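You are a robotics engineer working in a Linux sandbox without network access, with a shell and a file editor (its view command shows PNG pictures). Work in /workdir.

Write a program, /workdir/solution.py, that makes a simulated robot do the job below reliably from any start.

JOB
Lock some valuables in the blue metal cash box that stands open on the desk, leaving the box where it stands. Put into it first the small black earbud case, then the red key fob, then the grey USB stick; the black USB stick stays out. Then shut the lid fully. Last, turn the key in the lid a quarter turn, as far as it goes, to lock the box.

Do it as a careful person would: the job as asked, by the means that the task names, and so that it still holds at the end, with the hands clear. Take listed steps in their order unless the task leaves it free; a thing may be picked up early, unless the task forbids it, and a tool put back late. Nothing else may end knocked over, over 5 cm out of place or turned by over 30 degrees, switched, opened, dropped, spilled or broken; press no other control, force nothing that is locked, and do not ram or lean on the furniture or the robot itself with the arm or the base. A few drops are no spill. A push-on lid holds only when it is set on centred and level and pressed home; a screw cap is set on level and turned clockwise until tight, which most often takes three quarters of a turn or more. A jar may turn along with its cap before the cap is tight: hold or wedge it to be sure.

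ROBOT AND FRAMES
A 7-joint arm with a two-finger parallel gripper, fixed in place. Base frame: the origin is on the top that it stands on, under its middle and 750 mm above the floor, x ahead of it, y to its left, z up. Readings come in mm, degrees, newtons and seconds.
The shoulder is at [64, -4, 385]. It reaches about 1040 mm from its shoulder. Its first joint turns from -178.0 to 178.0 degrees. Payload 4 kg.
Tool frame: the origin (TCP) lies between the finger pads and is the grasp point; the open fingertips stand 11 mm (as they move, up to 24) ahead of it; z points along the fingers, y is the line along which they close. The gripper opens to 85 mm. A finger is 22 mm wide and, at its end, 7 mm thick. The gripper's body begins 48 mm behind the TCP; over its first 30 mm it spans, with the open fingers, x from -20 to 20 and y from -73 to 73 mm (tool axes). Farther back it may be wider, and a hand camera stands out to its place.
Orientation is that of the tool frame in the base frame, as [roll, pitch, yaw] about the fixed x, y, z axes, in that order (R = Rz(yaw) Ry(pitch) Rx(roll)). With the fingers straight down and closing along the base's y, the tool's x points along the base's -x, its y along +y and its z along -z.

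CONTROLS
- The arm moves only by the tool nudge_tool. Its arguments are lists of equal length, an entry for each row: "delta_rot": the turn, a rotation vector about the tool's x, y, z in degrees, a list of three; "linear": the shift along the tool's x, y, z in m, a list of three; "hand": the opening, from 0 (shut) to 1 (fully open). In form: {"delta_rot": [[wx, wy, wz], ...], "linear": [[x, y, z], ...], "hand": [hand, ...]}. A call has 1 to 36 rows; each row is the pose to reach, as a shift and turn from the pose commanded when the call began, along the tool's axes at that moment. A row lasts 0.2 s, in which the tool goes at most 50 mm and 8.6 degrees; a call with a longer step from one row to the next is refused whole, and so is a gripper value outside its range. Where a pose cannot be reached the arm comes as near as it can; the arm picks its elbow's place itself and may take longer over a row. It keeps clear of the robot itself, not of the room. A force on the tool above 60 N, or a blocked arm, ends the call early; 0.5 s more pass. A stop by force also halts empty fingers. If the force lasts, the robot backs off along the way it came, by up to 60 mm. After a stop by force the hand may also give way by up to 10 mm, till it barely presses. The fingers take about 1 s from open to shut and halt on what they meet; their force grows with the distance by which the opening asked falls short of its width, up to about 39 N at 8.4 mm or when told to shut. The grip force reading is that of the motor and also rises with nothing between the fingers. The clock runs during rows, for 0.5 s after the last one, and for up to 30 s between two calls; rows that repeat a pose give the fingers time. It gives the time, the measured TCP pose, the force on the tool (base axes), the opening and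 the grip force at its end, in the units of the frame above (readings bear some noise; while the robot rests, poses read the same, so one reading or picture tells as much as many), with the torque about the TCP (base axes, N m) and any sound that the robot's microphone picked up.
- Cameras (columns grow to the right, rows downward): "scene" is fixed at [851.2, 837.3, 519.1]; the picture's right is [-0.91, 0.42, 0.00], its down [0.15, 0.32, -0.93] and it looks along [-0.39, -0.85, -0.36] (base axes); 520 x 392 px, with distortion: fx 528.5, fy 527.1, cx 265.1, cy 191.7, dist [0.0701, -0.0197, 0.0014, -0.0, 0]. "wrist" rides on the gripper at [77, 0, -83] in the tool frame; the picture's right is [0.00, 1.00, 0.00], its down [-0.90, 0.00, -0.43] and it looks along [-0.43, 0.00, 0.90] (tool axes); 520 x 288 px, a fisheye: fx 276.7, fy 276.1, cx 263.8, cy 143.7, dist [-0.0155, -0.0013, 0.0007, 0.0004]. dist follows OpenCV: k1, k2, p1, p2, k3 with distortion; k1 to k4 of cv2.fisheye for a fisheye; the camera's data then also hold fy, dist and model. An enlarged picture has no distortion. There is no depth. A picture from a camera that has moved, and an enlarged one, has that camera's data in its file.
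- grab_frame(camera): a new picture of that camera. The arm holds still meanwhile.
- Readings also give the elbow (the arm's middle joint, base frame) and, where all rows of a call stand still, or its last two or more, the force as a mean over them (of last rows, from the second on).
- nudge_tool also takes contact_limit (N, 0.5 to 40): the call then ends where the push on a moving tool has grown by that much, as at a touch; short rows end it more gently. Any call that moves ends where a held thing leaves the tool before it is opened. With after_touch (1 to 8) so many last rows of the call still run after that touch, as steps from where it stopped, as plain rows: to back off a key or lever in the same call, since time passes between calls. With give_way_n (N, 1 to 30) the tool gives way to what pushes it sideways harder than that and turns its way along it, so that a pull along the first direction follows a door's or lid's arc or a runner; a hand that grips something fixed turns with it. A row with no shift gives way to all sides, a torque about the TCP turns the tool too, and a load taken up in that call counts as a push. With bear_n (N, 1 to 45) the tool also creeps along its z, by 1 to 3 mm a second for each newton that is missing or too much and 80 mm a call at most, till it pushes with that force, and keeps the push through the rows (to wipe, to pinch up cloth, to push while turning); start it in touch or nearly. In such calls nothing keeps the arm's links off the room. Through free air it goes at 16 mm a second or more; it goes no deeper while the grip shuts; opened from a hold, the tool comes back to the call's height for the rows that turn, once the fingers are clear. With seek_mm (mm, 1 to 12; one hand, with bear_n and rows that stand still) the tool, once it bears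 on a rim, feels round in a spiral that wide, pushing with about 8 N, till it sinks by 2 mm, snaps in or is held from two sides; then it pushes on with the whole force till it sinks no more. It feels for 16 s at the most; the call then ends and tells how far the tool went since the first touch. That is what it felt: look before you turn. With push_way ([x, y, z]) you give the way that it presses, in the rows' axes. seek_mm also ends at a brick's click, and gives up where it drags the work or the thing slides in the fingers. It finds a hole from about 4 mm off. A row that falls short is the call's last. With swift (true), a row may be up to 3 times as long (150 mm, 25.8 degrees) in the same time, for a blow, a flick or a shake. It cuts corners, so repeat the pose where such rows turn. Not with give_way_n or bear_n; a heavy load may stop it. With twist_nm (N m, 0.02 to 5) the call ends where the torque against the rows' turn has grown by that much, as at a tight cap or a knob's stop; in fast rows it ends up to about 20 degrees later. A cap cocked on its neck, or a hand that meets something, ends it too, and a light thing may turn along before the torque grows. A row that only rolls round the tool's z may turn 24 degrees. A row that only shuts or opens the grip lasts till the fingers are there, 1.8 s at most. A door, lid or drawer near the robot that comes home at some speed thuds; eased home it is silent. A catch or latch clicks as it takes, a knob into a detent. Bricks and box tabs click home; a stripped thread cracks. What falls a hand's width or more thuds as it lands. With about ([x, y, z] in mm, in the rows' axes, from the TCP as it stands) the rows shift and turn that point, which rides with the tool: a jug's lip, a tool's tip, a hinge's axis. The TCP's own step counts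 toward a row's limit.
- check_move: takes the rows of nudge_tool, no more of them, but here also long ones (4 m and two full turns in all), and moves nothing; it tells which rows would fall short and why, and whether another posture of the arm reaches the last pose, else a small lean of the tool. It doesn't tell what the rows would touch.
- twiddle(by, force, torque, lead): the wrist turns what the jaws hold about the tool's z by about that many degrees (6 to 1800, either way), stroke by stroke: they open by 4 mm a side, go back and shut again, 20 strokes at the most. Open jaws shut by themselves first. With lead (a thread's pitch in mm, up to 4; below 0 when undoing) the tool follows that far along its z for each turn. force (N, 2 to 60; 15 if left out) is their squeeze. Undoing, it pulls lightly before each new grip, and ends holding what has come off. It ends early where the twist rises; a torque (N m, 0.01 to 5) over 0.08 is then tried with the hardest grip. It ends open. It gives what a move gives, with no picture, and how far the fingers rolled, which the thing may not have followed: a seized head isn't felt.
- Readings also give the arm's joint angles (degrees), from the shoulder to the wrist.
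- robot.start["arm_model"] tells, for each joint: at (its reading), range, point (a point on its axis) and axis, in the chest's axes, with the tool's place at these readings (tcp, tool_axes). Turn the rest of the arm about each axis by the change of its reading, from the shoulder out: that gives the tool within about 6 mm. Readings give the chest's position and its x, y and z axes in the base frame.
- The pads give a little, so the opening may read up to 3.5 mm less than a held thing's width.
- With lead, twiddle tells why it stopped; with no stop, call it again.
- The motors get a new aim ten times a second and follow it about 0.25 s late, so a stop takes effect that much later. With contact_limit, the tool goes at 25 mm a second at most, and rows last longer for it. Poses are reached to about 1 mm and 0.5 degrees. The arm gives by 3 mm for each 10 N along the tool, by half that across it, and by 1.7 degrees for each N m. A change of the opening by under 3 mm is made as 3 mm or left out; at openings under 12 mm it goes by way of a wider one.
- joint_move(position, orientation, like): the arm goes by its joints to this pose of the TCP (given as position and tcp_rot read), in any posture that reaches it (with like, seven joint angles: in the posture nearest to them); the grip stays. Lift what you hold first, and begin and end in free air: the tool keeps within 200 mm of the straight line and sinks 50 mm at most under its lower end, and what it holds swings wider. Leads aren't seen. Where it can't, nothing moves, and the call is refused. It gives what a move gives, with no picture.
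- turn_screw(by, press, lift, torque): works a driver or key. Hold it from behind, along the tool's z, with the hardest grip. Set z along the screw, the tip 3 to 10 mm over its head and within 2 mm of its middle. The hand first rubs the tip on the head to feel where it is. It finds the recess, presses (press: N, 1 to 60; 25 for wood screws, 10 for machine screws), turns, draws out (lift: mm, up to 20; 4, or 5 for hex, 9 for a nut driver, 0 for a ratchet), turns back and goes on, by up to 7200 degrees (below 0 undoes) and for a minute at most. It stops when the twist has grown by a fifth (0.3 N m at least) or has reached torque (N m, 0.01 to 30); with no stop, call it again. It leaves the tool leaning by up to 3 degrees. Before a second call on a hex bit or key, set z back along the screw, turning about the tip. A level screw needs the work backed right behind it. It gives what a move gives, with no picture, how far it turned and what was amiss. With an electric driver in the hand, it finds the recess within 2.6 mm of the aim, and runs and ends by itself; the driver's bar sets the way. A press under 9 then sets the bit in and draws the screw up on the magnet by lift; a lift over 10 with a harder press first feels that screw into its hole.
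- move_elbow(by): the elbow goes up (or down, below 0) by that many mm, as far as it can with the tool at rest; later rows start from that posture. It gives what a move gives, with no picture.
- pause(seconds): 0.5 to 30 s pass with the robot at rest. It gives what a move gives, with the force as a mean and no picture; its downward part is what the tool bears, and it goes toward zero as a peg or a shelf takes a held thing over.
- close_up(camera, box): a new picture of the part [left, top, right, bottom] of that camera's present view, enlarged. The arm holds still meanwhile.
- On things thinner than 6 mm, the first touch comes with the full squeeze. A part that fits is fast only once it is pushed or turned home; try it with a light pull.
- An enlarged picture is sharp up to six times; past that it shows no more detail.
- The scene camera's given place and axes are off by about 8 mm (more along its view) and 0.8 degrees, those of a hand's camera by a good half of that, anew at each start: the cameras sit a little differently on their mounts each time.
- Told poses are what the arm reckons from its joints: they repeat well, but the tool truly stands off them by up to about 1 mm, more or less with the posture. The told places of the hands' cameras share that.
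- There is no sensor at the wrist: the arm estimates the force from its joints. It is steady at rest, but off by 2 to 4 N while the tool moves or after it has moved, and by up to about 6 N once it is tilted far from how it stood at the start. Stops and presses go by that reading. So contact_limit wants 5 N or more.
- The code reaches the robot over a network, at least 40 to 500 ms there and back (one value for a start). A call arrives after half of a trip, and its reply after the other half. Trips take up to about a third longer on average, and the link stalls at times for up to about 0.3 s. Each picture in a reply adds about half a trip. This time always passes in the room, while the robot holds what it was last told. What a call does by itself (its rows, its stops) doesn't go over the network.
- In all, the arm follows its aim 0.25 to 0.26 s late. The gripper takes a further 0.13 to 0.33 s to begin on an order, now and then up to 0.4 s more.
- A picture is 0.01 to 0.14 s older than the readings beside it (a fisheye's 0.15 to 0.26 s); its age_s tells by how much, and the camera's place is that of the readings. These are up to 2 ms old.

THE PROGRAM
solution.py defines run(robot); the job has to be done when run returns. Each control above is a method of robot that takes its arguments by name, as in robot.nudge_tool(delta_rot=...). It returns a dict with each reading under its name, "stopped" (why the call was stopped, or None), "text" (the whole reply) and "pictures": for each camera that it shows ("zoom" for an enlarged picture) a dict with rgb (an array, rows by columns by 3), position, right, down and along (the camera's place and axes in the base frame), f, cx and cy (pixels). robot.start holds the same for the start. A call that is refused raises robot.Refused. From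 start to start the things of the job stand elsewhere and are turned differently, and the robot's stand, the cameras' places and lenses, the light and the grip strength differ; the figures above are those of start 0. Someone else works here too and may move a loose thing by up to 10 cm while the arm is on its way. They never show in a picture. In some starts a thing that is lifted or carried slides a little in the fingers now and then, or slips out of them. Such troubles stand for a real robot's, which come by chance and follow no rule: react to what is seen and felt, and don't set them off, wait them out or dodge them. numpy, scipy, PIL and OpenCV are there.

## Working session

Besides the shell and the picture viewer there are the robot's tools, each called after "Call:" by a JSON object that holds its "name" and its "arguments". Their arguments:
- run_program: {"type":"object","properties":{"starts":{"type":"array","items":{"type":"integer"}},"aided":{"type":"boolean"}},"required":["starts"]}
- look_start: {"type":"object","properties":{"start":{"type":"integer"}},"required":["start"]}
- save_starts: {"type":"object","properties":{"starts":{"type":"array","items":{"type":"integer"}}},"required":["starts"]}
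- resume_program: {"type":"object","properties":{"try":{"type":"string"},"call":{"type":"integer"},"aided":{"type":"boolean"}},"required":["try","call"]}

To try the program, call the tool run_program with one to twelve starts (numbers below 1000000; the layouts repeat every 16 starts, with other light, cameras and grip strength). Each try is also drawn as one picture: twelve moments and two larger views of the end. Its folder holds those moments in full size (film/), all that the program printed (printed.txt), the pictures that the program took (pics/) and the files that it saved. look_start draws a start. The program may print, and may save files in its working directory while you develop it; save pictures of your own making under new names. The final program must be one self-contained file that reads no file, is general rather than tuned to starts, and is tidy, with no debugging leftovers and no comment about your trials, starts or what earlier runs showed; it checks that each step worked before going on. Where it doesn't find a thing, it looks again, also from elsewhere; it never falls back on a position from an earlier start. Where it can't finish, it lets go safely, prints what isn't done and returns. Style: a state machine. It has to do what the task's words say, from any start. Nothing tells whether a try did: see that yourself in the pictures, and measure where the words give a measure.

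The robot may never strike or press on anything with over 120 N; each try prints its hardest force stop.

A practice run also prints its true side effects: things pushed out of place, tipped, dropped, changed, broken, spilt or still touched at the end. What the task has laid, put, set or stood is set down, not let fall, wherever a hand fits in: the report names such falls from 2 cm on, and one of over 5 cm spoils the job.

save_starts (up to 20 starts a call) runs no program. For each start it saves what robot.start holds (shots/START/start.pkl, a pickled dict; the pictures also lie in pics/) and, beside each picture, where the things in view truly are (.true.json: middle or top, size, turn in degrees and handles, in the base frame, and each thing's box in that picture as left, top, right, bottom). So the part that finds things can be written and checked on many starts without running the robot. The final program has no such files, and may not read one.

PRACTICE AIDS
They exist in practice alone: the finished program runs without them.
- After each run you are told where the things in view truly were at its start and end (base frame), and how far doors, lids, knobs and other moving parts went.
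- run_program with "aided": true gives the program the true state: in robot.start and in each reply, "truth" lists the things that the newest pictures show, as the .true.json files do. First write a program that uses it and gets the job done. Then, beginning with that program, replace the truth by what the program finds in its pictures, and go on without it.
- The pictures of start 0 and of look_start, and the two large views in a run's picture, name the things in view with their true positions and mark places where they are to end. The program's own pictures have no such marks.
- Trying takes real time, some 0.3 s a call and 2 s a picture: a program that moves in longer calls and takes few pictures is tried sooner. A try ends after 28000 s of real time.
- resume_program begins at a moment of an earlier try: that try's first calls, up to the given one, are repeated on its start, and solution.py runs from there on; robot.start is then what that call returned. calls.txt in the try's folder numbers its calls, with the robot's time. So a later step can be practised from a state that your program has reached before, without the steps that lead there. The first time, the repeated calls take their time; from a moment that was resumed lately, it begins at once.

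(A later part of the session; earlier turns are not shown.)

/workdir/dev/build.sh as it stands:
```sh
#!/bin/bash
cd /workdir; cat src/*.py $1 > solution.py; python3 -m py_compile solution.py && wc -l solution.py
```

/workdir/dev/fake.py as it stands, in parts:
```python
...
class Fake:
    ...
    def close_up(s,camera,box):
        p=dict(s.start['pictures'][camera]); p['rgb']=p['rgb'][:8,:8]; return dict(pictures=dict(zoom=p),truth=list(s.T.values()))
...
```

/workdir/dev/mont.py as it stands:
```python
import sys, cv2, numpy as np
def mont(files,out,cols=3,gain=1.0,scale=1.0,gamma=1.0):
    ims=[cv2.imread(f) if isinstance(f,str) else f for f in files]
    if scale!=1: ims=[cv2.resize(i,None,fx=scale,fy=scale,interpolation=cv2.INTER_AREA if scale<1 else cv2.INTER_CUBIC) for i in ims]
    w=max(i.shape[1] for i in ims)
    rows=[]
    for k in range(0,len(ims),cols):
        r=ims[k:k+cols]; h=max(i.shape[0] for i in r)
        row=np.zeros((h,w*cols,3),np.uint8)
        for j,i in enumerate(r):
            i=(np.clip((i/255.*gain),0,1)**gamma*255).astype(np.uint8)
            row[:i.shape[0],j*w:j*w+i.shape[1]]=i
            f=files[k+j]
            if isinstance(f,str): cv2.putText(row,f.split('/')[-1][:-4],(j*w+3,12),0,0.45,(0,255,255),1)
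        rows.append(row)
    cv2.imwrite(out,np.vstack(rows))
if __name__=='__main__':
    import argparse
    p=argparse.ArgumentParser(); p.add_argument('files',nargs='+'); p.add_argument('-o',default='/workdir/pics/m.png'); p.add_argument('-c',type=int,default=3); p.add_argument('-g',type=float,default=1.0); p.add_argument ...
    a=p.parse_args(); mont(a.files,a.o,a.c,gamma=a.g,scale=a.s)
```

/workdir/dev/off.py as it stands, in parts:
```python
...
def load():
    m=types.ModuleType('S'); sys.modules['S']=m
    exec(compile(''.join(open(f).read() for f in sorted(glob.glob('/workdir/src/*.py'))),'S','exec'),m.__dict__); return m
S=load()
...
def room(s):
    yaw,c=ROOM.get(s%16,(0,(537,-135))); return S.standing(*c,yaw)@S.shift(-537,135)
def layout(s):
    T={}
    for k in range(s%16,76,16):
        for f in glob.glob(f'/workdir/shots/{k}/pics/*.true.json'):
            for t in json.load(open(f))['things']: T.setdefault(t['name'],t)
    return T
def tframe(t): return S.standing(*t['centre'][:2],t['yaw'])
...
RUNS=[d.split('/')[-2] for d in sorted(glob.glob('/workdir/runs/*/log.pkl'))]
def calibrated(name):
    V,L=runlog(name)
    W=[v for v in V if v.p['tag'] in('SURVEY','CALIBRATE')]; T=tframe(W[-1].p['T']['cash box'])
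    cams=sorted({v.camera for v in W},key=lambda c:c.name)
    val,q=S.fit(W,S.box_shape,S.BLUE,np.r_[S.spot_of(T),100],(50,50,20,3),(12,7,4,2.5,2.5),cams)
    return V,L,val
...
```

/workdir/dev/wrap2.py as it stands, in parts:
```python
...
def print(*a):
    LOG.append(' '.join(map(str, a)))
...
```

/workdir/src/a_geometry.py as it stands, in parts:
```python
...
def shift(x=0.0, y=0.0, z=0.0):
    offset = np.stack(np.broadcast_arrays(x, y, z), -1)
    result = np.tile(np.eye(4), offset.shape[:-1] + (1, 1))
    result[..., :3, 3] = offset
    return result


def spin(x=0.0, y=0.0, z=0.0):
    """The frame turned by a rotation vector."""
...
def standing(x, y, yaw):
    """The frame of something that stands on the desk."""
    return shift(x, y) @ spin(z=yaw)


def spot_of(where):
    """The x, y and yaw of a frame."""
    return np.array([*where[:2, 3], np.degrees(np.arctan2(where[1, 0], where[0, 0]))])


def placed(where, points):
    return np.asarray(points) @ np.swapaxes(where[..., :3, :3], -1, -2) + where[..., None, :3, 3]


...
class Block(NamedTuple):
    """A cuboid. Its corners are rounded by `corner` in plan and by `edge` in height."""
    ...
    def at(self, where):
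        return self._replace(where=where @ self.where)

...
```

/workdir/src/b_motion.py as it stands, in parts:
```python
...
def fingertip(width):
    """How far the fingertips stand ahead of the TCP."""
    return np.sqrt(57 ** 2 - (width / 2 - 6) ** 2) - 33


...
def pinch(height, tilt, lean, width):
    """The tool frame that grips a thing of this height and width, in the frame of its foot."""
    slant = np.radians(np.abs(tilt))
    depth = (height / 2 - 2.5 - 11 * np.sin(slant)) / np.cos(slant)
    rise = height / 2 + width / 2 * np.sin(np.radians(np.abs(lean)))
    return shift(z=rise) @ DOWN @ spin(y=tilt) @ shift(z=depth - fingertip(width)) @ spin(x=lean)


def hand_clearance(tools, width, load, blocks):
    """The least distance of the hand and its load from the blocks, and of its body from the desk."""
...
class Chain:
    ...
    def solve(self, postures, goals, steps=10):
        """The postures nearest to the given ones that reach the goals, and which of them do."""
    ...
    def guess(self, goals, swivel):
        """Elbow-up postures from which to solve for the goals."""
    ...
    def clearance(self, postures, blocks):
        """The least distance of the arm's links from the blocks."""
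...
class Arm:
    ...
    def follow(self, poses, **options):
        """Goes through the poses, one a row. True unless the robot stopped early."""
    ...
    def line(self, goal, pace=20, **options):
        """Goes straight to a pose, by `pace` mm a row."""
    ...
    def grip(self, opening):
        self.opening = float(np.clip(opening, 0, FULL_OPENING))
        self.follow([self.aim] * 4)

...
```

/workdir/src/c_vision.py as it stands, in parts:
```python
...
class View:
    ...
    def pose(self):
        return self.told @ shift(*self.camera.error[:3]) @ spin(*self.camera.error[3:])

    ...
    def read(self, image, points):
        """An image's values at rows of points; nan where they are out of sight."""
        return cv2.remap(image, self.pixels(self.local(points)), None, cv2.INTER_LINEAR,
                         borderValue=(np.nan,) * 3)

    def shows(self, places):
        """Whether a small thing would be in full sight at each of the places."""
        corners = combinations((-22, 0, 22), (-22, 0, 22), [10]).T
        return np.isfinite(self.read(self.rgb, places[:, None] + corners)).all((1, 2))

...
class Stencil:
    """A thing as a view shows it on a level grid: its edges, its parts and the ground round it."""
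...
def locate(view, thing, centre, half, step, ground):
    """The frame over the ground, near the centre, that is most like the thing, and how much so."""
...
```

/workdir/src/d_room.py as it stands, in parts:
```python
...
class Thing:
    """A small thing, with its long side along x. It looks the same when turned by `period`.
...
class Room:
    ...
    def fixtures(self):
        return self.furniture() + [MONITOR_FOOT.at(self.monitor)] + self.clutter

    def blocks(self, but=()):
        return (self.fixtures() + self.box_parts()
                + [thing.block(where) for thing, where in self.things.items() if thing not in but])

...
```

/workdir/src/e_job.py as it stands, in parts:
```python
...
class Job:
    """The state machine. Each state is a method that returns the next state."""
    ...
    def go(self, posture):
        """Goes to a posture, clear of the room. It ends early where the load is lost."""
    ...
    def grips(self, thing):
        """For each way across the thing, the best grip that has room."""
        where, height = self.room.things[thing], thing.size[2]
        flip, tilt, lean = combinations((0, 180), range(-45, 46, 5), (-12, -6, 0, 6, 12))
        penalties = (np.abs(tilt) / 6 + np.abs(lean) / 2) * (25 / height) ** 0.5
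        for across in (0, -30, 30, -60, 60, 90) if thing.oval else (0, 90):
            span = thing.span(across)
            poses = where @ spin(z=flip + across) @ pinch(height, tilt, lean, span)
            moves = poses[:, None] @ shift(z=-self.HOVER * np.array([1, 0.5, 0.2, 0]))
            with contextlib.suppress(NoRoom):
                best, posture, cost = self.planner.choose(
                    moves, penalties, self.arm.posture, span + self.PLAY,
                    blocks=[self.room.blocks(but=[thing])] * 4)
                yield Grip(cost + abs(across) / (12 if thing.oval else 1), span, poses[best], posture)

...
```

View /workdir/pics/m.png

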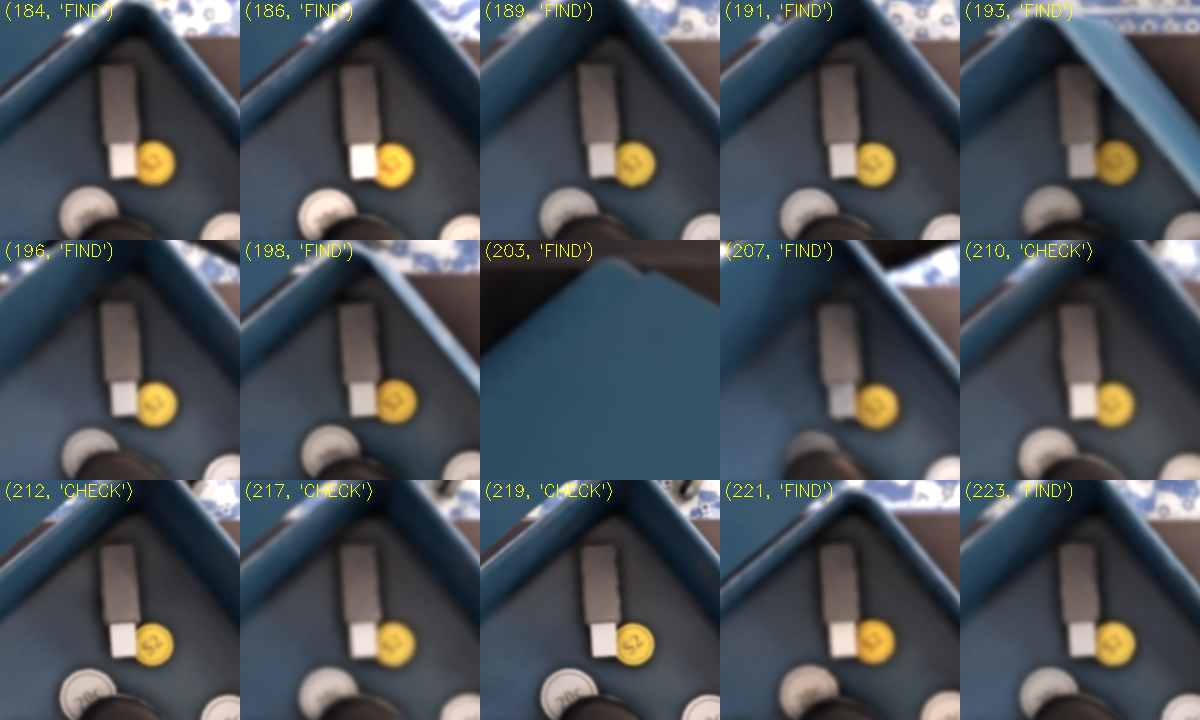

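```bash
cd /workdir/dev && cat > t21.py <<'E'
from off import *
import collections
out=[]
for name in RUNS:
    try: V,L,val=calibrated(name)
    except Exception as e: print(name,e); continue
    for v in V:
        if v.p['camera']!='wrist': continue
        seen=[t for t in (v.p.get('seen') or []) if t['name'] in('USB stick','black')]
        for t in seen:
            if t['foot_top_z'][0]>15: continue
            F=S.shift(z=t['foot_top_z'][0])@S.standing(*t['centre'][:2],t['yaw']+90)
            d=np.linalg.norm(v.pose()[:3,3]-F[:3,3])
            if d>520 or not v.shows(F[None,:3,3]).all(): continue
            best=None
            rec=[]
            th=S.Thing('s',(56,18,8),S.STICK,lambda *a:(rec.append(a),1)[1] if a[1]@S.LIGHT>a[0]@S.LIGHT else -1,360)
            w,l=S.locate(v,th,F[:3,3],4,1,S.Block((-9999,-9999,0),(9999,9999,1)))
            if l<.4: continue
            rec.clear()
            step=1;margin=40
            off=np.arange(-margin,margin+1)*step
            pts=w[:3,3]+np.dstack(np.broadcast_arrays(off,off[:,None],4))
            col=np.log(v.read(v.rgb,pts)+4); st=S.Stencil(v,th,w,1,margin)
            a=[np.nanmedian(col[x],0) for x in st.areas]
            out.append((name,v.p['n'],t['name'],t['foot_top_z'][0],d,(a[0]-a[2])@S.LIGHT,(a[1]-a[0])@S.LIGHT,(a[1]-a[2])@S.LIGHT,l))
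pickle.dump(out,open('tones.pkl','wb'))
import matplotlib; matplotlib.use('Agg'); import matplotlib.pyplot as P
for o in out: P.plot(o[5],o[6],'k.' if o[2]=='black' else 'r.' if o[3]<2 else 'b.')
P.grid(); P.xlabel('shell-around'); P.ylabel('plug-shell'); P.savefig('/workdir/pics/m.png')
print(len(out))
E
OMP_NUM_THREADS=1 timeout 550 python3 t21.py 2>&1 | tail -5
```

```text
Traceback (most recent call last):
  File "/workdir/dev/t21.py", line 28, in <module>
    import matplotlib; matplotlib.use('Agg'); import matplotlib.pyplot as P
    ^^^^^^^^^^^^^^^^^
ModuleNotFoundError: No module named 'matplotlib'
```

```bash
cd /workdir/dev && cat > plot.py <<'E'
import cv2,numpy as np
def plot(pts,xr,yr,step=.25):
    W,H=800,600; im=np.full((H,W,3),255,np.uint8)
    X=lambda x:int((x-xr[0])/(xr[1]-xr[0])*W); Y=lambda y:int(H-(y-yr[0])/(yr[1]-yr[0])*H)
    for x in np.arange(xr[0],xr[1],step): cv2.line(im,(X(x),0),(X(x),H),(220,220,220)); cv2.putText(im,'%.2f'%x,(X(x),H-4),0,.4,(0,0,0))
    for y in np.arange(yr[0],yr[1],step): cv2.line(im,(0,Y(y)),(W,Y(y)),(220,220,220)); cv2.putText(im,'%.2f'%y,(2,Y(y)),0,.4,(0,0,0))
    for x,y,c in pts: cv2.circle(im,(X(x),Y(y)),3,c,-1)
    cv2.imwrite('/workdir/pics/m.png',im)
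E
python3 -c "
import pickle;from plot import plot
o=pickle.load(open('tones.pkl','rb'));print(len(o))
plot([(x[5],x[6],(0,0,0) if x[2]=='black' else (0,0,255) if x[3]<2 else (255,0,0)) for x in o],(-1,1.5),(0,2))"
```

```text
146
```

View /workdir/pics/m.png

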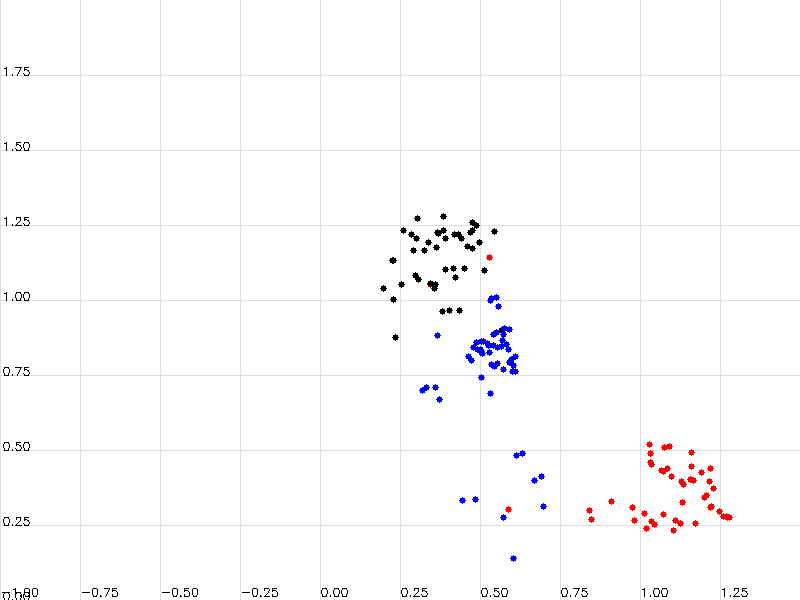

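```bash
cd /workdir/dev && cat > t22.py <<'E'
from off import *
import sys,time
def world(s):
    st=pickle.load(open(f'/workdir/shots/{s}/start.pkl','rb'))
    job=S.Job(types.SimpleNamespace(start=st)); T=layout(s); R=room(s); rm=job.room
    rm.box=tframe(T['cash box']); rm.monitor=R@S.shift(537,-109); rm.desk=R@S.shift(445,-65)
    rm.clutter=[S.Block((408,-228,0),(588,-96,260),where=rm.desk),S.Block((516,-84,0),(588,-12,260),where=rm.desk)]
    for th,n in((S.CASE,'earbud case'),(S.FOB,'key fob')):
        if n in T: rm.things[th]=tframe(T[n])
    rm.things[S.GREY_STICK]=R@S.standing(180,-222,-90); rm.things[S.BLACK_STICK]=R@S.standing(220,-222,-90)
    return job
def desc(g):
    z=g.pose[:3,2]; y=g.pose[:3,1]
    return 'cost %.0f span %.0f lean %.0f tilt %.0f'%(g.cost,g.span,np.degrees(np.arcsin(y[2])),np.degrees(np.arcsin(g.pose[2,0])))
if __name__=='__main__':
  for s in range(16):
    job=world(s)
    for th in (S.CASE,S.FOB,S.GREY_STICK):
        if th in job.room.things:
            G=sorted(job.grips(th),key=lambda g:g.cost)
            print(s,th.name[4:9],S.spot_of(job.room.things[th]),desc(G[0]) if G else None,G[0].hover_posture.round() if G else '')
E
cd /workdir && sed -i 's/flip, tilt, lean = combinations((0, 180), range(-45, 46, 5), (-12, -6, 0, 6, 12))/flip, tilt, lean = combinations((0, 180), range(-45, 46, 5), (0,))/' src/e_job.py && cd dev && OMP_NUM_THREADS=1 python3 t22.py
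```

```text
0 earbu [ 804.   26. -109.] cost 15 span 52 lean 0 tilt 5 [  2.  77.  10.  25. -13.  74.  44.]
0 key f [705. 110. -55.] cost 8 span 28 lean 0 tilt -0 [ 10.  65.   1.  55.  -1.  61. 116.]
0 grey  [ 180. -222.  -90.] cost 108 span 56 lean 0 tilt -10 [-43.  38.   9. 136.  11.  12.  40.]
1 earbu [703.  10.  90.] cost 10 span 48 lean 0 tilt -0 [ 1. 63.  1. 59. -1. 58. 90.]
1 key f [615. 161.  86.] cost 9 span 28 lean 0 tilt -0 [  16.   55.    0.   77.   -0.   47. -110.]
1 grey  [ 180. -222.  -90.] cost 106 span 56 lean 0 tilt 10 [ -43.   38.    9.  136.   11.   12. -140.]
2 earbu [576.  -2. 173.] cost 23 span 52 lean 0 tilt -15 [ 5. 60.  3. 68.  3. 66. 18.]
2 key f [ 825.    8. -168.] cost 14 span 28 lean 0 tilt -10 [   2.   72.   10.   38.  -13.   61. -162.]
2 grey  [ 180. -222.  -90.] cost 107 span 56 lean 0 tilt 10 [ -43.   38.    9.  136.   11.   12. -140.]
3 earbu [854. -66. 171.] cost 27 span 52 lean 0 tilt 35 [ 17.  68.  21.  66.  17.  26. -65.]
3 key f [ 791.  160. -160.] cost 10 span 28 lean 0 tilt 5 [12. 76.  1. 28. -2. 71.  9.]
3 grey  [ 180. -222.  -90.] cost 107 span 56 lean 0 tilt -10 [-43.  38.   9. 136.  11.  12.  40.]
4 earbu [ 651. -342. -148.] cost 9 span 48 lean 0 tilt -0 [ -30.   69.    1.   44.   -1.   67. -117.]
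4 key f [ 503. -321.   79.] cost 9 span 28 lean 0 tilt -0 [-36.  52.   0.  85.  -0.  43. -65.]
4 grey  [   6.  -249.1 -135. ] cost 107 span 56 lean 0 tilt 10 [ -85.   38.    8.  135.   10.   14. -143.]
5 earbu [ 744.   32. -161.] cost 9 span 48 lean 0 tilt -0 [ 3. 70.  1. 43. -1. 67. 17.]
5 key f [ 615.  120. -138.] cost 8 span 28 lean 0 tilt -0 [12. 54.  0. 80. -0. 46. 30.]
5 grey  [ 180. -222.  -90.] cost 106 span 56 lean 0 tilt -10 [-43.  38.   9. 136.  11.  12.  40.]
6 earbu [555. 121. 164.] cost 13 span 48 lean 0 tilt -0 [ 14.  49.   0.  93.  -0.  37. -29.]
6 key f [731. 121.   2.] cost 13 span 28 lean 0 tilt -0 [10. 69.  1. 44. -1. 67. -8.]
6 grey  [ 180. -222.  -90.] cost 109 span 56 lean 0 tilt 10 [ -43.   38.    9.  136.   11.   12. -140.]
7 earbu [914.  40. 141.] cost 15 span 48 lean 0 tilt 35 [ 20.  79.  17.  36.  17.  48. -68.]
7 key f [821. 145. 148.] cost 12 span 28 lean 0 tilt 15 [ 18.  74.   6.  36.   6.  61. -51.]
7 grey  [ 180. -222.  -90.] cost 107 span 56 lean 0 tilt 10 [ -43.   38.    9.  136.   11.   12. -140.]
8 earbu [ 131. -813.   29.] cost 15 span 52 lean 0 tilt 20 [-77.  77.   8.  30.   7.  58. -46.]
8 key f [  68. -582.  128.] cost 9 span 28 lean 0 tilt -0 [ -89.   56.    0.   76.   -0.   48. -142.]
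8 grey  [-222. -180. -180.] cost 28 span 18 lean 0 tilt 5 [-141.   37.    4.  134.    4.    5.  -40.]
9 earbu [444.  53. -82.] cost 21 span 59 lean 0 tilt -25 [ -3.  56.  -4.  86.  -7.  61. -17.]
9 key f [613. 152. -22.] cost 8 span 28 lean 0 tilt -0 [ 15.  55.   0.  78.  -0.  47. -37.]
9 grey  [ 130. -222.  -90.] cost 109 span 56 lean 0 tilt 15 [ -42.   40.   13.  138.   16.   12. -143.]
10 earbu [ 771.   -1. -172.] cost 13 span 48 lean 0 tilt 5 [-0. 68.  1. 46. -1. 60.  9.]
10 key f [640.  38. 126.] cost 9 span 28 lean 0 tilt -0 [  4.  56.   0.  76.  -0.  48. 123.]
10 grey  [ 180. -222.  -90.] cost 107 span 56 lean 0 tilt -10 [-43.  38.   9. 136.  11.  12.  40.]
11 earbu [ 270. -829.   13.] cost 18 span 59 lean 0 tilt 30 [-64.  76.  12.  40.  11.  43. -49.]
11 key f [ 262. -552.  151.] cost 8 span 28 lean 0 tilt -0 [ -70.   57.    0.   75.   -0.   49. -139.]
11 grey  [-122. -180. -180.] cost 105 span 56 lean 0 tilt 10 [-122.   39.    6.  133.    8.   17. -151.]
12 earbu [ 700.    9. -140.] cost 9 span 48 lean 0 tilt -0 [ 1. 63.  1. 59. -1. 58. 40.]
12 key f [795.  16.  56.] cost 16 span 28 lean 0 tilt 5 [  1.  77.  10.  27. -14.  74.  61.]
12 grey  [ 130. -222.  -90.] cost 109 span 56 lean 0 tilt -15 [-42.  40.  13. 138.  16.  12.  37.]
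13 earbu [700. 108.  82.] cost 9 span 48 lean 0 tilt -0 [10. 64.  1. 57. -1. 59. 73.]
13 key f [798.  49.  10.] cost 11 span 28 lean 0 tilt 5 [ 4. 74.  1. 33. -2. 68.  7.]
13 grey  [ 130. -222.  -90.] cost 110 span 56 lean 0 tilt -15 [-42.  40.  13. 138.  16.  12.  37.]
14 earbu [538. 139. -87.] cost 19 span 59 lean 0 tilt -30 [22. 75.  4. 40.  3. 94. 12.]
14 key f [ 616.   34. -100.] cost 8 span 28 lean 0 tilt -0 [ 4. 53.  0. 82. -0. 44. 77.]
14 grey  [ 180. -222.  -90.] cost 107 span 56 lean 0 tilt 10 [ -43.   38.    9.  136.   11.   12. -140.]
15 earbu [849.  -4. 162.] cost 12 span 48 lean 0 tilt -20 [  5.  67.   5.  53.   4.  41. 155.]
15 key f [658.  -3. -10.] cost 15 span 28 lean 0 tilt -0 [-0. 58.  0. 72. -1. 51. -9.]
15 grey  [ 180. -222.  -90.] cost 107 span 56 lean 0 tilt -10 [-43.  38.   9. 136.  11.  12.  40.]
```

```bash
cd /workdir/dev && cat > t23.py <<'E'
from t22 import *
for s in (0,9,4,11):
  job=world(s); th=S.GREY_STICK; where=job.room.things[th]; ch=job.arm.chain; B=job.room.blocks(but=[th]); print('layout',s)
  for flip in (0,180):
   for tilt in (-10,-5,0,5,10):
    for lean in (-6,-3,0,3,6):
      pose=where@S.spin(z=flip)@S.pinch(8,tilt,lean,18); mv=pose@S.shift(z=-75*np.array([1,.5,.2,0]))
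      hc=S.hand_clearance(mv,32,S.NO_LOAD,B); hc2=S.hand_clearance(mv,32,S.NO_LOAD,job.room.fixtures())
      q=ch.solve(ch.guess(mv[:1],0),mv[:1],30)[0]; Q=[];ok=[]
      for m in mv:
          q,r=ch.solve(q,m[None],7); Q.append(q[0]); ok.append(int(r[0]))
      Q=np.array(Q); ac=ch.clearance(Q,B)
      if hc2.min()>0 and Q[:,3].max()<144.9 and (s==0 and lean in(0,3,-3) or min(ok)): print(flip,tilt,lean,'hand %.0f %.0f arm %.0f'%(hc.min(),hc2.min(),ac.min()),ok,Q[0].round(),Q[-1].round())
E
OMP_NUM_THREADS=1 python3 t23.py
```

```text
layout 0
0 0 -3 hand 6 38 arm -50 [0, 0, 1, 1] [-70.  36.  -5. 145.  -3.  -2. 159.] [-69.  54.  -5. 144.  -3. -18. 159.]
0 0 0 hand 5 38 arm -31 [1, 1, 1, 1] [-62.  36.  -0. 143.   1.   1. 151.] [-62.  53.   0. 142.   1. -15. 151.]
0 0 3 hand 5 38 arm -11 [1, 1, 1, 1] [-55.  36.   4. 141.   4.   4. 144.] [-55.  52.   4. 141.   4. -12. 144.]
0 0 6 hand 5 34 arm 8 [1, 1, 1, 1] [-50.  36.   7. 139.   8.   8. 137.] [-50.  52.   8. 140.   8.  -8. 137.]
0 5 -6 hand 6 20 arm -65 [1, 1, 1, 1] [-81.  37. -10. 140.  -9.   7. 172.] [-79.  53. -11. 140.  -9. -10. 172.]
0 5 -3 hand 7 19 arm -53 [1, 1, 1, 1] [-74.  37.  -6. 139.  -6.   8. 164.] [-73.  52.  -7. 139.  -6.  -7. 164.]
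0 5 0 hand 6 19 arm -39 [1, 1, 1, 1] [-67.  37.  -3. 137.  -2.  11. 157.] [-67.  52.  -3. 138.  -2.  -5. 157.]
0 5 3 hand 5 19 arm -25 [1, 1, 1, 1] [-62.  37.   0. 136.   1.  13. 151.] [-61.  51.   0. 137.   1.  -2. 151.]
0 5 6 hand 5 20 arm -11 [1, 1, 1, 1] [-56.  37.   2. 134.   4.  16. 145.] [-57.  51.   3. 135.   4.   1. 145.]
180 0 -6 hand 5 8 arm 8 [1, 1, 1, 1] [-50.  36.   7. 139.   8.   8. -43.] [-50.  52.   8. 140.   8.  -8. -43.]
180 0 -3 hand 5 8 arm -11 [1, 1, 1, 1] [-55.  36.   4. 141.   4.   4. -36.] [-55.  52.   4. 141.   4. -12. -36.]
180 0 0 hand 5 8 arm -31 [1, 1, 1, 1] [-62.  36.  -0. 143.   1.   1. -29.] [-62.  53.   0. 142.   1. -15. -29.]
180 0 3 hand 6 8 arm -50 [0, 0, 1, 1] [-70.  36.  -5. 145.  -3.  -2. -21.] [-69.  54.  -5. 144.  -3. -18. -21.]
layout 9
0 5 -3 hand 7 18 arm -67 [1, 1, 1, 1] [-83.  37.  -6. 141.  -5.   7. 174.] [-83.  53.  -6. 142.  -5. -10. 174.]
0 5 0 hand 6 18 arm -58 [1, 1, 1, 1] [-76.  36.  -2. 140.  -1.   8. 166.] [-76.  53.  -2. 141.  -1.  -9. 166.]
0 5 3 hand 5 19 arm -47 [1, 1, 1, 1] [-70.  36.   1. 139.   2.  10. 159.] [-70.  52.   2. 140.   2.  -7. 159.]
0 5 6 hand 5 20 arm -34 [1, 1, 1, 1] [-64.  37.   4. 138.   5.  12. 152.] [-64.  52.   5. 139.   6.  -4. 152.]
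layout 4
0 -5 6 hand 5 20 arm 37 [1, 1, 1, 1] [-81.  37.  13. 143.  12.   1. 124.] [-82.  54.  14. 143.  12. -15. 124.]
0 0 0 hand 5 38 arm -25 [1, 1, 1, 1] [-103.   36.   -0.  143.    1.    1.  147.] [-102.   53.    0.  142.    1.  -15.  147.]
0 0 3 hand 5 38 arm -4 [1, 1, 1, 1] [-96.  36.   4. 141.   4.   5. 140.] [-96.  52.   4. 141.   4. -11. 140.]
0 0 6 hand 5 34 arm 15 [1, 1, 1, 1] [-91.  36.   6. 138.   7.   9. 134.] [-91.  52.   7. 139.   7.  -7. 134.]
0 5 -6 hand 6 20 arm -69 [1, 1, 1, 1] [-122.   37.  -11.  140.  -10.    6.  168.] [-120.   53.  -11.  140.  -10.  -10.  168.]
0 5 -3 hand 7 19 arm -54 [1, 1, 1, 1] [-115.   37.   -7.  139.   -6.    8.  160.] [-114.   52.   -7.  139.   -6.   -8.  160.]
0 5 0 hand 6 19 arm -38 [1, 1, 1, 1] [-109.   37.   -3.  137.   -3.   11.  154.] [-108.   52.   -3.  137.   -3.   -5.  154.]
0 5 3 hand 5 19 arm -22 [1, 1, 1, 1] [-103.   37.   -0.  135.    0.   14.  148.] [-103.   51.   -0.  136.    0.   -2.  148.]
0 5 6 hand 5 20 arm -8 [1, 1, 1, 1] [-98.  37.   2. 133.   3.  17. 142.] [-98.  51.   3. 135.   3.   2. 142.]
180 0 -6 hand 5 8 arm 15 [1, 1, 1, 1] [-91.  36.   6. 138.   7.   9. -46.] [-91.  52.   7. 139.   7.  -7. -46.]
180 0 -3 hand 5 8 arm -4 [1, 1, 1, 1] [-96.  36.   4. 141.   4.   5. -40.] [-96.  52.   4. 140.   4. -11. -40.]
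180 0 0 hand 5 8 arm -25 [1, 1, 1, 1] [-103.   36.   -0.  143.    1.    1.  -33.] [-102.   53.    0.  142.    1.  -15.  -33.]
180 5 -6 hand 5 19 arm 37 [1, 1, 1, 1] [-81.  37.  13. 143.  12.   1. -56.] [-82.  54.  14. 143.  12. -15. -56.]
layout 11
0 -5 3 hand 5 8 arm 47 [1, 1, 1, 1] [-119.   36.   10.  144.    9.   -1.  118.] [-120.   53.   11.  143.    9.  -17.  118.]
0 -5 6 hand 5 8 arm 36 [1, 1, 1, 1] [-116.   37.   11.  141.   12.    5.  113.] [-117.   53.   12.  141.   12.  -11.  113.]
0 0 0 hand 5 16 arm -15 [1, 1, 1, 1] [-136.   36.   -0.  142.    1.    2.  135.] [-135.   53.    0.  142.    1.  -14.  135.]
0 0 3 hand 5 16 arm 7 [1, 1, 1, 1] [-131.   36.    3.  140.    4.    6.  129.] [-131.   52.    3.  140.    4.  -10.  129.]
0 0 6 hand 5 16 arm 25 [1, 1, 1, 1] [-126.   37.    5.  137.    6.   11.  124.] [-127.   52.    6.  138.    6.   -5.  124.]
0 5 -6 hand 6 20 arm -83 [1, 1, 1, 1] [-157.   37.  -12.  142.  -10.    3.  157.] [-155.   54.  -13.  141.  -10.  -14.  157.]
0 5 -3 hand 7 19 arm -61 [1, 1, 1, 1] [-150.   37.   -8.  140.   -7.    6.  150.] [-149.   53.   -8.  140.   -7.  -10.  150.]
0 5 0 hand 6 19 arm -42 [1, 1, 1, 1] [-144.   37.   -4.  138.   -4.   10.  144.] [-143.   52.   -5.  138.   -4.   -6.  144.]
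0 5 3 hand 5 19 arm -23 [1, 1, 1, 1] [-139.   37.   -2.  135.   -1.   14.  139.] [-139.   51.   -2.  136.   -1.   -2.  139.]
0 5 6 hand 5 20 arm -7 [1, 1, 1, 1] [-135.   37.    1.  133.    1.   18.  134.] [-134.   51.    1.  134.    1.    2.  134.]
180 0 -6 hand 5 8 arm 25 [1, 1, 1, 1] [-126.   37.    5.  137.    6.   11.  -56.] [-127.   52.    6.  138.    6.   -5.  -56.]
180 0 -3 hand 5 8 arm 7 [1, 1, 1, 1] [-130.   36.    3.  140.    4.    6.  -51.] [-131.   52.    3.  140.    4.  -10.  -51.]
180 0 0 hand 5 8 arm -15 [1, 1, 1, 1] [-136.   36.   -0.  142.    1.    2.  -45.] [-135.   53.    0.  142.    1.  -14.  -45.]
180 5 -6 hand 5 8 arm 36 [1, 1, 1, 1] [-116.   37.   11.  141.   12.    5.  -67.] [-117.   53.   12.  141.   12.  -11.  -67.]
180 5 -3 hand 5 8 arm 47 [1, 1, 1, 1] [-119.   36.   10.  144.    9.   -1.  -62.] [-120.   53.   11.  143.    9.  -17.  -62.]
```

```bash
cd /workdir/dev && cat > t23.py <<'E'
from t22 import *
for s in (0,9):
  job=world(s); th=S.GREY_STICK; where=job.room.things[th]; ch=job.arm.chain; B=job.room.blocks(but=[th]); print('layout',s)
  for flip,tilt,lean in((0,0,0),(0,5,0),(0,0,4),(0,5,4)):
    for sw in (-40,0,20,40,60,80):
      pose=where@S.spin(z=flip)@S.pinch(8,tilt,lean,18); mv=pose@S.shift(z=-75*np.array([1,.5,.2,0]))
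      q=ch.solve(ch.guess(mv[:1],sw),mv[:1],10)[0]; Q=[];ok=[]
      for m in mv:
          q,r=ch.solve(q,m[None],7); Q.append(q[0]); ok.append(int(r[0]))
      Q=np.array(Q); ac=[ch.clearance(Q,b).min() for b in ([w.at(job.room.desk) for w in S.WALLS],[w.at(job.room.monitor) for w in S.MONITOR])]
      print(flip,tilt,lean,'sw',sw,'wall %.0f mon %.0f'%tuple(ac),ok,Q[0].round(),Q[-1].round())
E
OMP_NUM_THREADS=1 python3 t23.py
```

```text
layout 0
0 0 0 sw -40 wall -19 mon 92 [1, 1, 1, 1] [-62.  36.  -1. 143.  18.   1. 134.] [-57.  53.   6. 143.  18. -16. 134.]
0 0 0 sw 0 wall -31 mon 94 [1, 1, 1, 1] [-62.  36.  -0. 143.   1.   1. 151.] [-62.  53.   0. 142.   1. -15. 151.]
0 0 0 sw 20 wall -35 mon 94 [1, 1, 1, 1] [-62.  36.   0. 143.  -6.   1. 158.] [-63.  53.  -2. 142.  -6. -15. 158.]
0 0 0 sw 40 wall -42 mon 96 [1, 1, 1, 1] [-62.  36.   0. 143. -17.   1. 168.] [-66.  53.  -5. 142. -16. -16. 168.]
0 0 0 sw 60 wall -47 mon 96 [0, 0, 0, 1] [-61.  36.   1. 143. -23.   1. 175.] [-68.  53.  -8. 142. -22. -17. 174.]
0 0 0 sw 80 wall -47 mon 96 [0, 0, 0, 1] [-61.  36.   1. 143. -23.   1. 175.] [-68.  53.  -8. 142. -22. -17. 174.]
0 5 0 sw -40 wall -37 mon 120 [1, 1, 1, 1] [-70.  37.  -7. 137.  10.  11. 145.] [-66.  52.  -1. 138.  11.  -5. 144.]
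0 5 0 sw 0 wall -39 mon 119 [1, 1, 1, 1] [-67.  37.  -3. 137.  -2.  11. 157.] [-67.  52.  -3. 138.  -2.  -5. 157.]
0 5 0 sw 20 wall -41 mon 119 [1, 1, 1, 1] [-66.  37.  -1. 137.  -9.  11. 164.] [-68.  52.  -4. 138.  -9.  -5. 164.]
0 5 0 sw 40 wall -43 mon 119 [1, 0, 0, 0] [-64.  36.   2. 137. -18.  11. 173.] [-68.  52.  -5. 138. -19.  -5. 175.]
0 5 0 sw 60 wall -43 mon 119 [0, 0, 0, 0] [-63.  36.   3. 137. -20.  11. 175.] [-68.  52.  -5. 138. -20.  -5. 175.]
0 5 0 sw 80 wall -43 mon 119 [0, 0, 0, 0] [-63.  36.   3. 137. -20.  11. 175.] [-68.  52.  -5. 138. -20.  -5. 175.]
0 0 4 sw -40 wall 7 mon 75 [1, 1, 1, 1] [-56.  36.   2. 141.  24.   6. 123.] [-50.  52.  10. 141.  24. -12. 123.]
0 0 4 sw 0 wall -4 mon 76 [1, 1, 1, 1] [-53.  36.   5. 141.   6.   5. 142.] [-54.  52.   6. 141.   6. -11. 142.]
0 0 4 sw 20 wall -8 mon 76 [1, 1, 1, 1] [-52.  36.   6. 141.  -1.   5. 148.] [-55.  52.   4. 141.  -1. -11. 148.]
0 0 4 sw 40 wall -12 mon 77 [1, 1, 1, 1] [-52.  36.   7. 141.  -8.   6. 155.] [-56.  52.   2. 141.  -8. -11. 156.]
0 0 4 sw 60 wall -18 mon 77 [1, 1, 1, 1] [-50.  36.   9. 141. -18.   6. 165.] [-58.  52.  -0. 141. -18. -11. 166.]
0 0 4 sw 80 wall -23 mon 76 [0, 0, 0, 0] [-49.  36.  11. 141. -27.   6. 175.] [-60.  52.  -3. 140. -27. -12. 174.]
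0 5 4 sw -40 wall -19 mon 106 [1, 1, 1, 1] [-64.  37.  -5. 135.  15.  15. 136.] [-59.  51.   2. 136.  17.  -1. 134.]
0 5 4 sw 0 wall -20 mon 104 [1, 1, 1, 1] [-60.  37.   1. 135.   2.  14. 149.] [-60.  51.   1. 136.   2.  -1. 149.]
0 5 4 sw 20 wall -20 mon 104 [1, 1, 1, 1] [-58.  37.   3. 135.  -4.  14. 155.] [-60.  51.   1. 136.  -5.  -1. 155.]
0 5 4 sw 40 wall -21 mon 103 [1, 1, 1, 1] [-56.  37.   6. 135. -11.  15. 162.] [-60.  51.   1. 136. -12.  -1. 163.]
0 5 4 sw 60 wall -21 mon 102 [1, 0, 0, 0] [-52.  37.  11. 135. -21.  15. 173.] [-60.  51.   1. 136. -24.  -1. 175.]
0 5 4 sw 80 wall -21 mon 102 [0, 0, 0, 0] [-51.  37.  12. 135. -24.  16. 175.] [-60.  51.   1. 136. -24.  -1. 175.]
layout 9
0 0 0 sw -40 wall -50 mon 94 [0, 0, 0, 0] [-72.  36.   1. 145.  18.  -3. 144.] [-67.  54.   7. 145.  17. -21. 145.]
0 0 0 sw 0 wall -60 mon 102 [0, 0, 0, 0] [-73.  36.   0. 145.   1.  -3. 162.] [-73.  54.   0. 145.   1. -20. 162.]
0 0 0 sw 20 wall -64 mon 103 [0, 0, 0, 0] [-73.  36.  -1. 145.  -6.  -3. 169.] [-75.  54.  -3. 145.  -6. -20. 169.]
0 0 0 sw 40 wall -67 mon 103 [0, 0, 0, 0] [-74.  36.  -1. 145. -12.  -3. 175.] [-77.  54.  -5. 145. -11. -21. 174.]
0 0 0 sw 60 wall -67 mon 103 [0, 0, 0, 0] [-74.  36.  -1. 145. -12.  -3. 175.] [-77.  54.  -5. 145. -11. -21. 174.]
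0 0 0 sw 80 wall -67 mon 103 [0, 0, 0, 0] [-74.  36.  -1. 145. -12.  -3. 175.] [-77.  54.  -5. 145. -12. -21. 174.]
0 5 0 sw -40 wall -55 mon 114 [1, 1, 1, 1] [-79.  37.  -5. 140.  13.   8. 152.] [-74.  52.   1. 141.  14.  -9. 151.]
0 5 0 sw 0 wall -58 mon 119 [1, 1, 1, 1] [-76.  36.  -2. 140.  -1.   8. 166.] [-76.  53.  -2. 141.  -1.  -9. 166.]
0 5 0 sw 20 wall -60 mon 121 [1, 1, 1, 1] [-75.  36.  -0. 140.  -8.   8. 173.] [-77.  53.  -3. 141.  -8.  -9. 173.]
0 5 0 sw 40 wall -60 mon 121 [0, 0, 0, 0] [-75.  36.   0. 140. -10.   8. 175.] [-77.  53.  -4. 141. -10.  -9. 175.]
0 5 0 sw 60 wall -60 mon 121 [0, 0, 0, 0] [-75.  36.   0. 140. -10.   8. 175.] [-77.  53.  -4. 141. -10.  -9. 175.]
0 5 0 sw 80 wall -60 mon 121 [0, 0, 0, 0] [-75.  36.   0. 140. -10.   8. 175.] [-77.  53.  -4. 141. -10.  -9. 175.]
0 0 4 sw -40 wall -24 mon 72 [0, 0, 0, 0] [-62.  36.   6. 145.  26.   1. 131.] [-57.  54.  14. 145.  25. -18. 132.]
0 0 4 sw 0 wall -37 mon 81 [0, 0, 0, 0] [-62.  36.   6. 145.   6.   1. 151.] [-63.  54.   7. 145.   6. -17. 151.]
0 0 4 sw 20 wall -41 mon 80 [0, 0, 0, 0] [-62.  36.   6. 145.  -0.   1. 157.] [-64.  54.   5. 145.  -0. -17. 157.]
0 0 4 sw 40 wall -46 mon 80 [0, 0, 0, 0] [-62.  36.   6. 145.  -8.   1. 165.] [-66.  54.   2. 145.  -7. -17. 165.]
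0 0 4 sw 60 wall -50 mon 80 [0, 0, 0, 0] [-62.  36.   7. 145. -15.   1. 172.] [-68.  54.  -1. 145. -14. -17. 172.]
0 0 4 sw 80 wall -52 mon 80 [0, 0, 0, 0] [-62.  36.   7. 145. -18.   1. 175.] [-69.  54.  -2. 145. -17. -18. 174.]
0 5 4 sw -40 wall -39 mon 96 [1, 1, 1, 1] [-72.  37.  -3. 139.  18.  11. 142.] [-66.  52.   5. 140.  20.  -6. 140.]
0 5 4 sw 0 wall -43 mon 100 [1, 1, 1, 1] [-68.  36.   2. 139.   3.  11. 157.] [-68.  52.   3. 140.   4.  -6. 157.]
0 5 4 sw 20 wall -44 mon 102 [1, 1, 1, 1] [-66.  36.   4. 139.  -3.  11. 163.] [-69.  52.   2. 140.  -3.  -6. 163.]
0 5 4 sw 40 wall -46 mon 103 [1, 1, 1, 1] [-65.  36.   7. 139. -10.  11. 170.] [-69.  52.   1. 140. -11.  -6. 171.]
0 5 4 sw 60 wall -46 mon 104 [0, 0, 0, 0] [-64.  36.   8. 139. -15.  11. 175.] [-70.  52.   1. 140. -15.  -6. 175.]
0 5 4 sw 80 wall -46 mon 104 [0, 0, 0, 0] [-63.  36.   8. 139. -15.  11. 175.] [-70.  52.   1. 140. -15.  -6. 175.]
```

```bash
cd /workdir && cat > dev/exp_grip.py <<'E'


def run(robot):
    np.set_printoptions(precision=1, suppress=True, linewidth=170)
    job = Job(robot); arm, rm = job.arm, job.room
    dx = -50 if abs(robot.start['position'][0] - 380.1) > 1 else 0
    last = {}
    class R:
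        Refused = robot.Refused
        def __getattr__(s, k):
            def f(**kw):
                r = getattr(robot, k)(**kw); last['r'] = r
                st = [t for t in r.get('truth') or [] if t['name'] == 'USB stick']
                if st: last['s'] = min(st, key=lambda t: t['centre'][0])
                return r
            return f
    arm.robot = R()
    t = [t for t in robot.start['truth'] if t['name'] == 'cash box'][0]
    rm.box = standing(*t['centre'][:2], t['yaw']); rm.monitor = shift(537 + dx, -109); rm.desk = shift(445 + dx, -65)
    arm.line(shift(z=30) @ arm.aim)
    where = standing(180 + dx, -222, -90)
    def posture(pose):
        p = pose[None]; return arm.chain.solve(arm.chain.guess(p, 0), p, 30)[0][0]
    arm.grip(32)
    first = True
    for across, tilt, lean, gap in [(0, 0, 12, .5), (0, 0, 12, 1.5), (0, 0, 16, .5), (0, 0, 16, 1.5), (0, 0, 12, .5), (90, 12, 0, .5), (90, 12, 0, 1.5), (90, 16, 0, .5), (90, 16, 0, 2.5)]:
        span = 56 if across else 18
        opts = [shift(z=gap - 2.5) @ where @ spin(z=across) @ pinch(8, tilt * k, lean * k, span) for k in (1, -1)]
        pose = min(opts, key=lambda p: p[0, 2]); hover = pose @ shift(z=-75)
        arm.grip(span + 14)
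        job.go(posture(hover))
        if first:
            first = False
            arm.robot.close_up(camera='wrist', box=[0, 0, 520, 288])
            arm.line(pose @ shift(z=-6), 5)
            arm.line(shift(z=-6) @ pose, .5, contact_limit=7)
            tip = placed(arm.pose, [(0, s * (arm.width / 2 + k), fingertip(arm.width)) for s in (-1, 1) for k in (0, 7)])
            print('touch', arm.pose[:3, 3], arm.force, arm.width, 'tips z', tip[:, 2], arm.stopped is not None)
            arm.line(hover, 10)
        ok = arm.line(pose, 5, contact_limit=10); f0 = arm.force; arm.grip(0); w0 = arm.width; f1 = arm.force; p0 = arm.pose
        s0 = placed(np.linalg.inv(arm.pose), [last['s']['centre']])[0]
        arm.line(pose @ shift(z=-25), 10); arm.grip(0); w1 = arm.width
        a = arm.aim
        if w1 > 5: arm.follow([a @ shift(z=-40 * (k % 2)) for k in range(1, 21)] + [a, a])
        s1 = placed(np.linalg.inv(arm.pose), [last['s']['centre']])[0]
        print(across, tilt, lean, gap, ok, f0, f1, 'w', w0, w1, arm.width, s0, s1, last['s']['tilt'])
        arm.line(shift(z=1) @ pose, 5, contact_limit=10); arm.grip(span + 14); arm.line(hover, 10)
        s = last['s']; where = standing(*s['centre'][:2], s['yaw'] + 90)
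        if abs(s['centre'][0] - 180 - dx) > 25: print('gone', s['centre']); break
E
dev/build.sh dev/exp_grip.py
```

```text
1340 solution.py
```

Call:
{"name": "run_program", "arguments": {"starts": [0], "aided": true}}

```text
start 0: the program ran to its end; ended at 66 s after 30 calls; force stops 0; side effects: none; picture: runs/017_start0/film.png
truly, at the start (base frame, mm): earbud case middle [804.0, 26.0, 13.0], turned -109.0 degrees; cash box middle [479.0, 89.0, 30.0], turned 40.0 degrees; key fob middle [705.0, 110.0, 6.0], turned -55.0 degrees; USB stick middle [180.0, -222.0, 4.0], turned 180.0 degrees; cash box lid middle [418.0, 162.0, 138.0], turned to 100.0 degrees (shut 0.0, open 100.0); cash box key middle [403.0, 180.0, 178.0], turned to 90.0 degrees (shut 0.0, open 90.0)
truly, at the end (base frame, mm): earbud case middle [804.0, 26.0, 13.0], turned -109.0 degrees; cash box middle [479.0, 89.0, 30.0], turned 40.0 degrees; key fob middle [705.0, 110.0, 6.0], turned -55.0 degrees; USB stick middle [148.0, -223.0, 4.0], turned 179.0 degrees; cash box lid middle [418.0, 162.0, 138.0], turned to 100.0 degrees (shut 0.0, open 100.0); cash box key middle [403.0, 180.0, 178.0], turned to 90.0 degrees (shut 0.0, open 90.0); USB stick middle [220.0, -222.0, 4.0], turned 180.0 degrees; desk drawer middle [126.0, 39.0, -113.0], slid to 0.0 (shut 0.0, open 320.0); coin middle [452.0, 1.0, 6.0], turned 35.0 degrees; coin middle [413.0, 49.0, 6.0], turned 44.0 degrees; monitor middle [537.0, -135.0, 211.0], turned 180.0 degrees; coin middle [481.0, 27.0, 5.0], turned 44.0 degrees; coin middle [446.0, 79.0, 5.0], turned 42.0 degrees; coin middle [515.0, 66.0, 5.0], turned 44.0 degrees
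truly, parts that move: cash box lid turns from 0 (shut) to 100 (open) degrees: 100 at the start, 100 to 100 on the way, 100 at the end; cash box key turns from 0 (shut) to 90 (open) degrees: 90 at the start, 90 to 90 on the way, 90 at the end; desk drawer slides from 0 (shut) to 320 (open) mm: 0 at the start, 0 to 0 on the way, 0 at the end; desk drawer key turns from 0 (shut) to 90 (open) degrees: 0 at the start, 0 to 0 on the way, 0 at the end
touch [ 181.3 -221.6   27.1] [-0.2  0.   1.9] 31.6 tips z [ 7.7  9.1  1.2 -0.3] True
0 0 12 0.5 True [1.2 2.2 2.7] [-0.4 -0.5  1.4] w 18.4 18.4 18.4 [ 0.2  0.3 23.2] [ 0.5  0.3 22.7] 90
0 0 12 1.5 True [-0.4  0.5 -0.2] [-0.5 -0.3 -0.1] w 0.0 0.0 0.0 [ -0.8 -16.2  27.3] [ -1.2 -15.9  52. ] 90
gone [148.0, -223.0, 4.0]
```

```bash
cd /workdir && python3 - <<'E'
s=open('dev/exp_grip.py').read()
s=s.replace("[(0, 0, 12, .5), (0, 0, 12, 1.5), (0, 0, 16, .5), (0, 0, 16, 1.5), (0, 0, 12, .5), (90, 12, 0, .5), (90, 12, 0, 1.5), (90, 16, 0, .5), (90, 16, 0, 2.5)]",
"[(90, 12, 0, .5), (90, 16, 0, .5), (90, 12, 0, 1.5), (90, 16, 0, 1.5), (90, 12, 0, 2.5), (90, 16, 0, 2.5), (90, 16, 0, 3.5), (0, 0, 7, .8), (0, 0, 7, 2)]")
s=s.replace("    first = True\n","    first = False\n")
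s=s.replace("        if w1 > 5: arm.follow([a @ shift(z=-40 * (k % 2)) for k in range(1, 21)] + [a, a])\n",
"""        sa = placed(np.linalg.inv(arm.pose), [last['s']['centre']])[0]
        for _ in range(3):
            if arm.width > 5: arm.follow([a @ shift(z=-40 * (k % 2)) for k in range(1, 33)] + [a, a])
        if arm.width > 5: arm.read(arm.robot.pause(seconds=30))
""").replace("s0, s1, last['s']['tilt']","s0, sa, s1, last['s']['tilt'], last['s']['yaw'], last['r']['grip_force']")
s=s.replace("        span = 56","        if dx and not across: break\n        span = 56")
open('dev/exp_grip.py','w').write(s)
E
dev/build.sh dev/exp_grip.py
```

```text
1344 solution.py
```

Call:
{"name": "run_program", "arguments": {"starts": [0], "aided": true}}

```text
start 0: the program ran to its end; ended at 342 s after 71 calls; force stops 0; side effects: none; picture: runs/018_start0/film.png
truly, at the start (base frame, mm): earbud case middle [804.0, 26.0, 13.0], turned -109.0 degrees; cash box middle [479.0, 89.0, 30.0], turned 40.0 degrees; key fob middle [705.0, 110.0, 6.0], turned -55.0 degrees; USB stick middle [180.0, -222.0, 4.0], turned 180.0 degrees; cash box lid middle [418.0, 162.0, 138.0], turned to 100.0 degrees (shut 0.0, open 100.0); cash box key middle [403.0, 180.0, 178.0], turned to 90.0 degrees (shut 0.0, open 90.0)
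truly, at the end (base frame, mm): earbud case middle [804.0, 26.0, 13.0], turned -109.0 degrees; cash box middle [479.0, 89.0, 30.0], turned 40.0 degrees; key fob middle [705.0, 110.0, 6.0], turned -55.0 degrees; USB stick middle [208.0, -330.0, 4.0], turned -113.0 degrees; cash box lid middle [418.0, 162.0, 138.0], turned to 100.0 degrees (shut 0.0, open 100.0); cash box key middle [403.0, 180.0, 178.0], turned to 90.0 degrees (shut 0.0, open 90.0); USB stick middle [220.0, -222.0, 4.0], turned 180.0 degrees; coin middle [452.0, 1.0, 6.0], turned 35.0 degrees; desk drawer middle [126.0, 39.0, -113.0], slid to 0.0 (shut 0.0, open 320.0); monitor middle [537.0, -135.0, 211.0], turned 180.0 degrees; coin middle [413.0, 49.0, 6.0], turned 44.0 degrees; coin middle [481.0, 27.0, 5.0], turned 44.0 degrees; coin middle [446.0, 79.0, 5.0], turned 42.0 degrees
truly, parts that move: cash box lid turns from 0 (shut) to 100 (open) degrees: 100 at the start, 100 to 100 on the way, 100 at the end; cash box key turns from 0 (shut) to 90 (open) degrees: 90 at the start, 90 to 90 on the way, 90 at the end; desk drawer slides from 0 (shut) to 320 (open) mm: 0 at the start, 0 to 0 on the way, 0 at the end; desk drawer key turns from 0 (shut) to 90 (open) degrees: 0 at the start, 0 to 0 on the way, 0 at the end
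90 12 0 0.5 True [-0.8  0.9 -0.7] [ 0.3  0.7 -0.4] w 55.9 55.9 55.9 [ 1.1  0.8 19. ] [ 1.5  0.4 18.7] [ 0.8  0.1 18.3] 90 180.0 38.4
90 16 0 0.5 True [ 0.5  0.1 -0.4] [-0.8  0.  -0.1] w 55.9 55.9 0.0 [ 0.5  0.3 19.3] [ 0.6 -0.1 19.5] [ 8.1 -7.8 65.8] 90 -170.0 29.1
90 12 0 1.5 True [ 0.1 -1.4 -2.3] [ 0.1 -1.2 -2.1] w 55.9 55.9 55.9 [ 1.   0.6 19.6] [ 0.3  0.7 19.6] [ 0.3  0.7 20.8] 89 -170.0 37.1
90 16 0 1.5 True [-1.1  1.2 -0.5] [-1.2  1.3 -0.2] w 55.9 55.9 0.0 [ 0.3 -0.3 20.3] [ 1.   0.2 20.4] [ -5.  -28.1  43.9] 90 -162.0 30.3
90 12 0 2.5 True [-0.5 -0.2 -0.4] [-0.8  0.5 -0.4] w 55.9 55.9 0.0 [ 0.1 -0.3 20.5] [-0.4  0.  20.7] [ -2.2 -35.2  65.3] 90 -128.0 31.3
gone [208.0, -330.0, 4.0]
```

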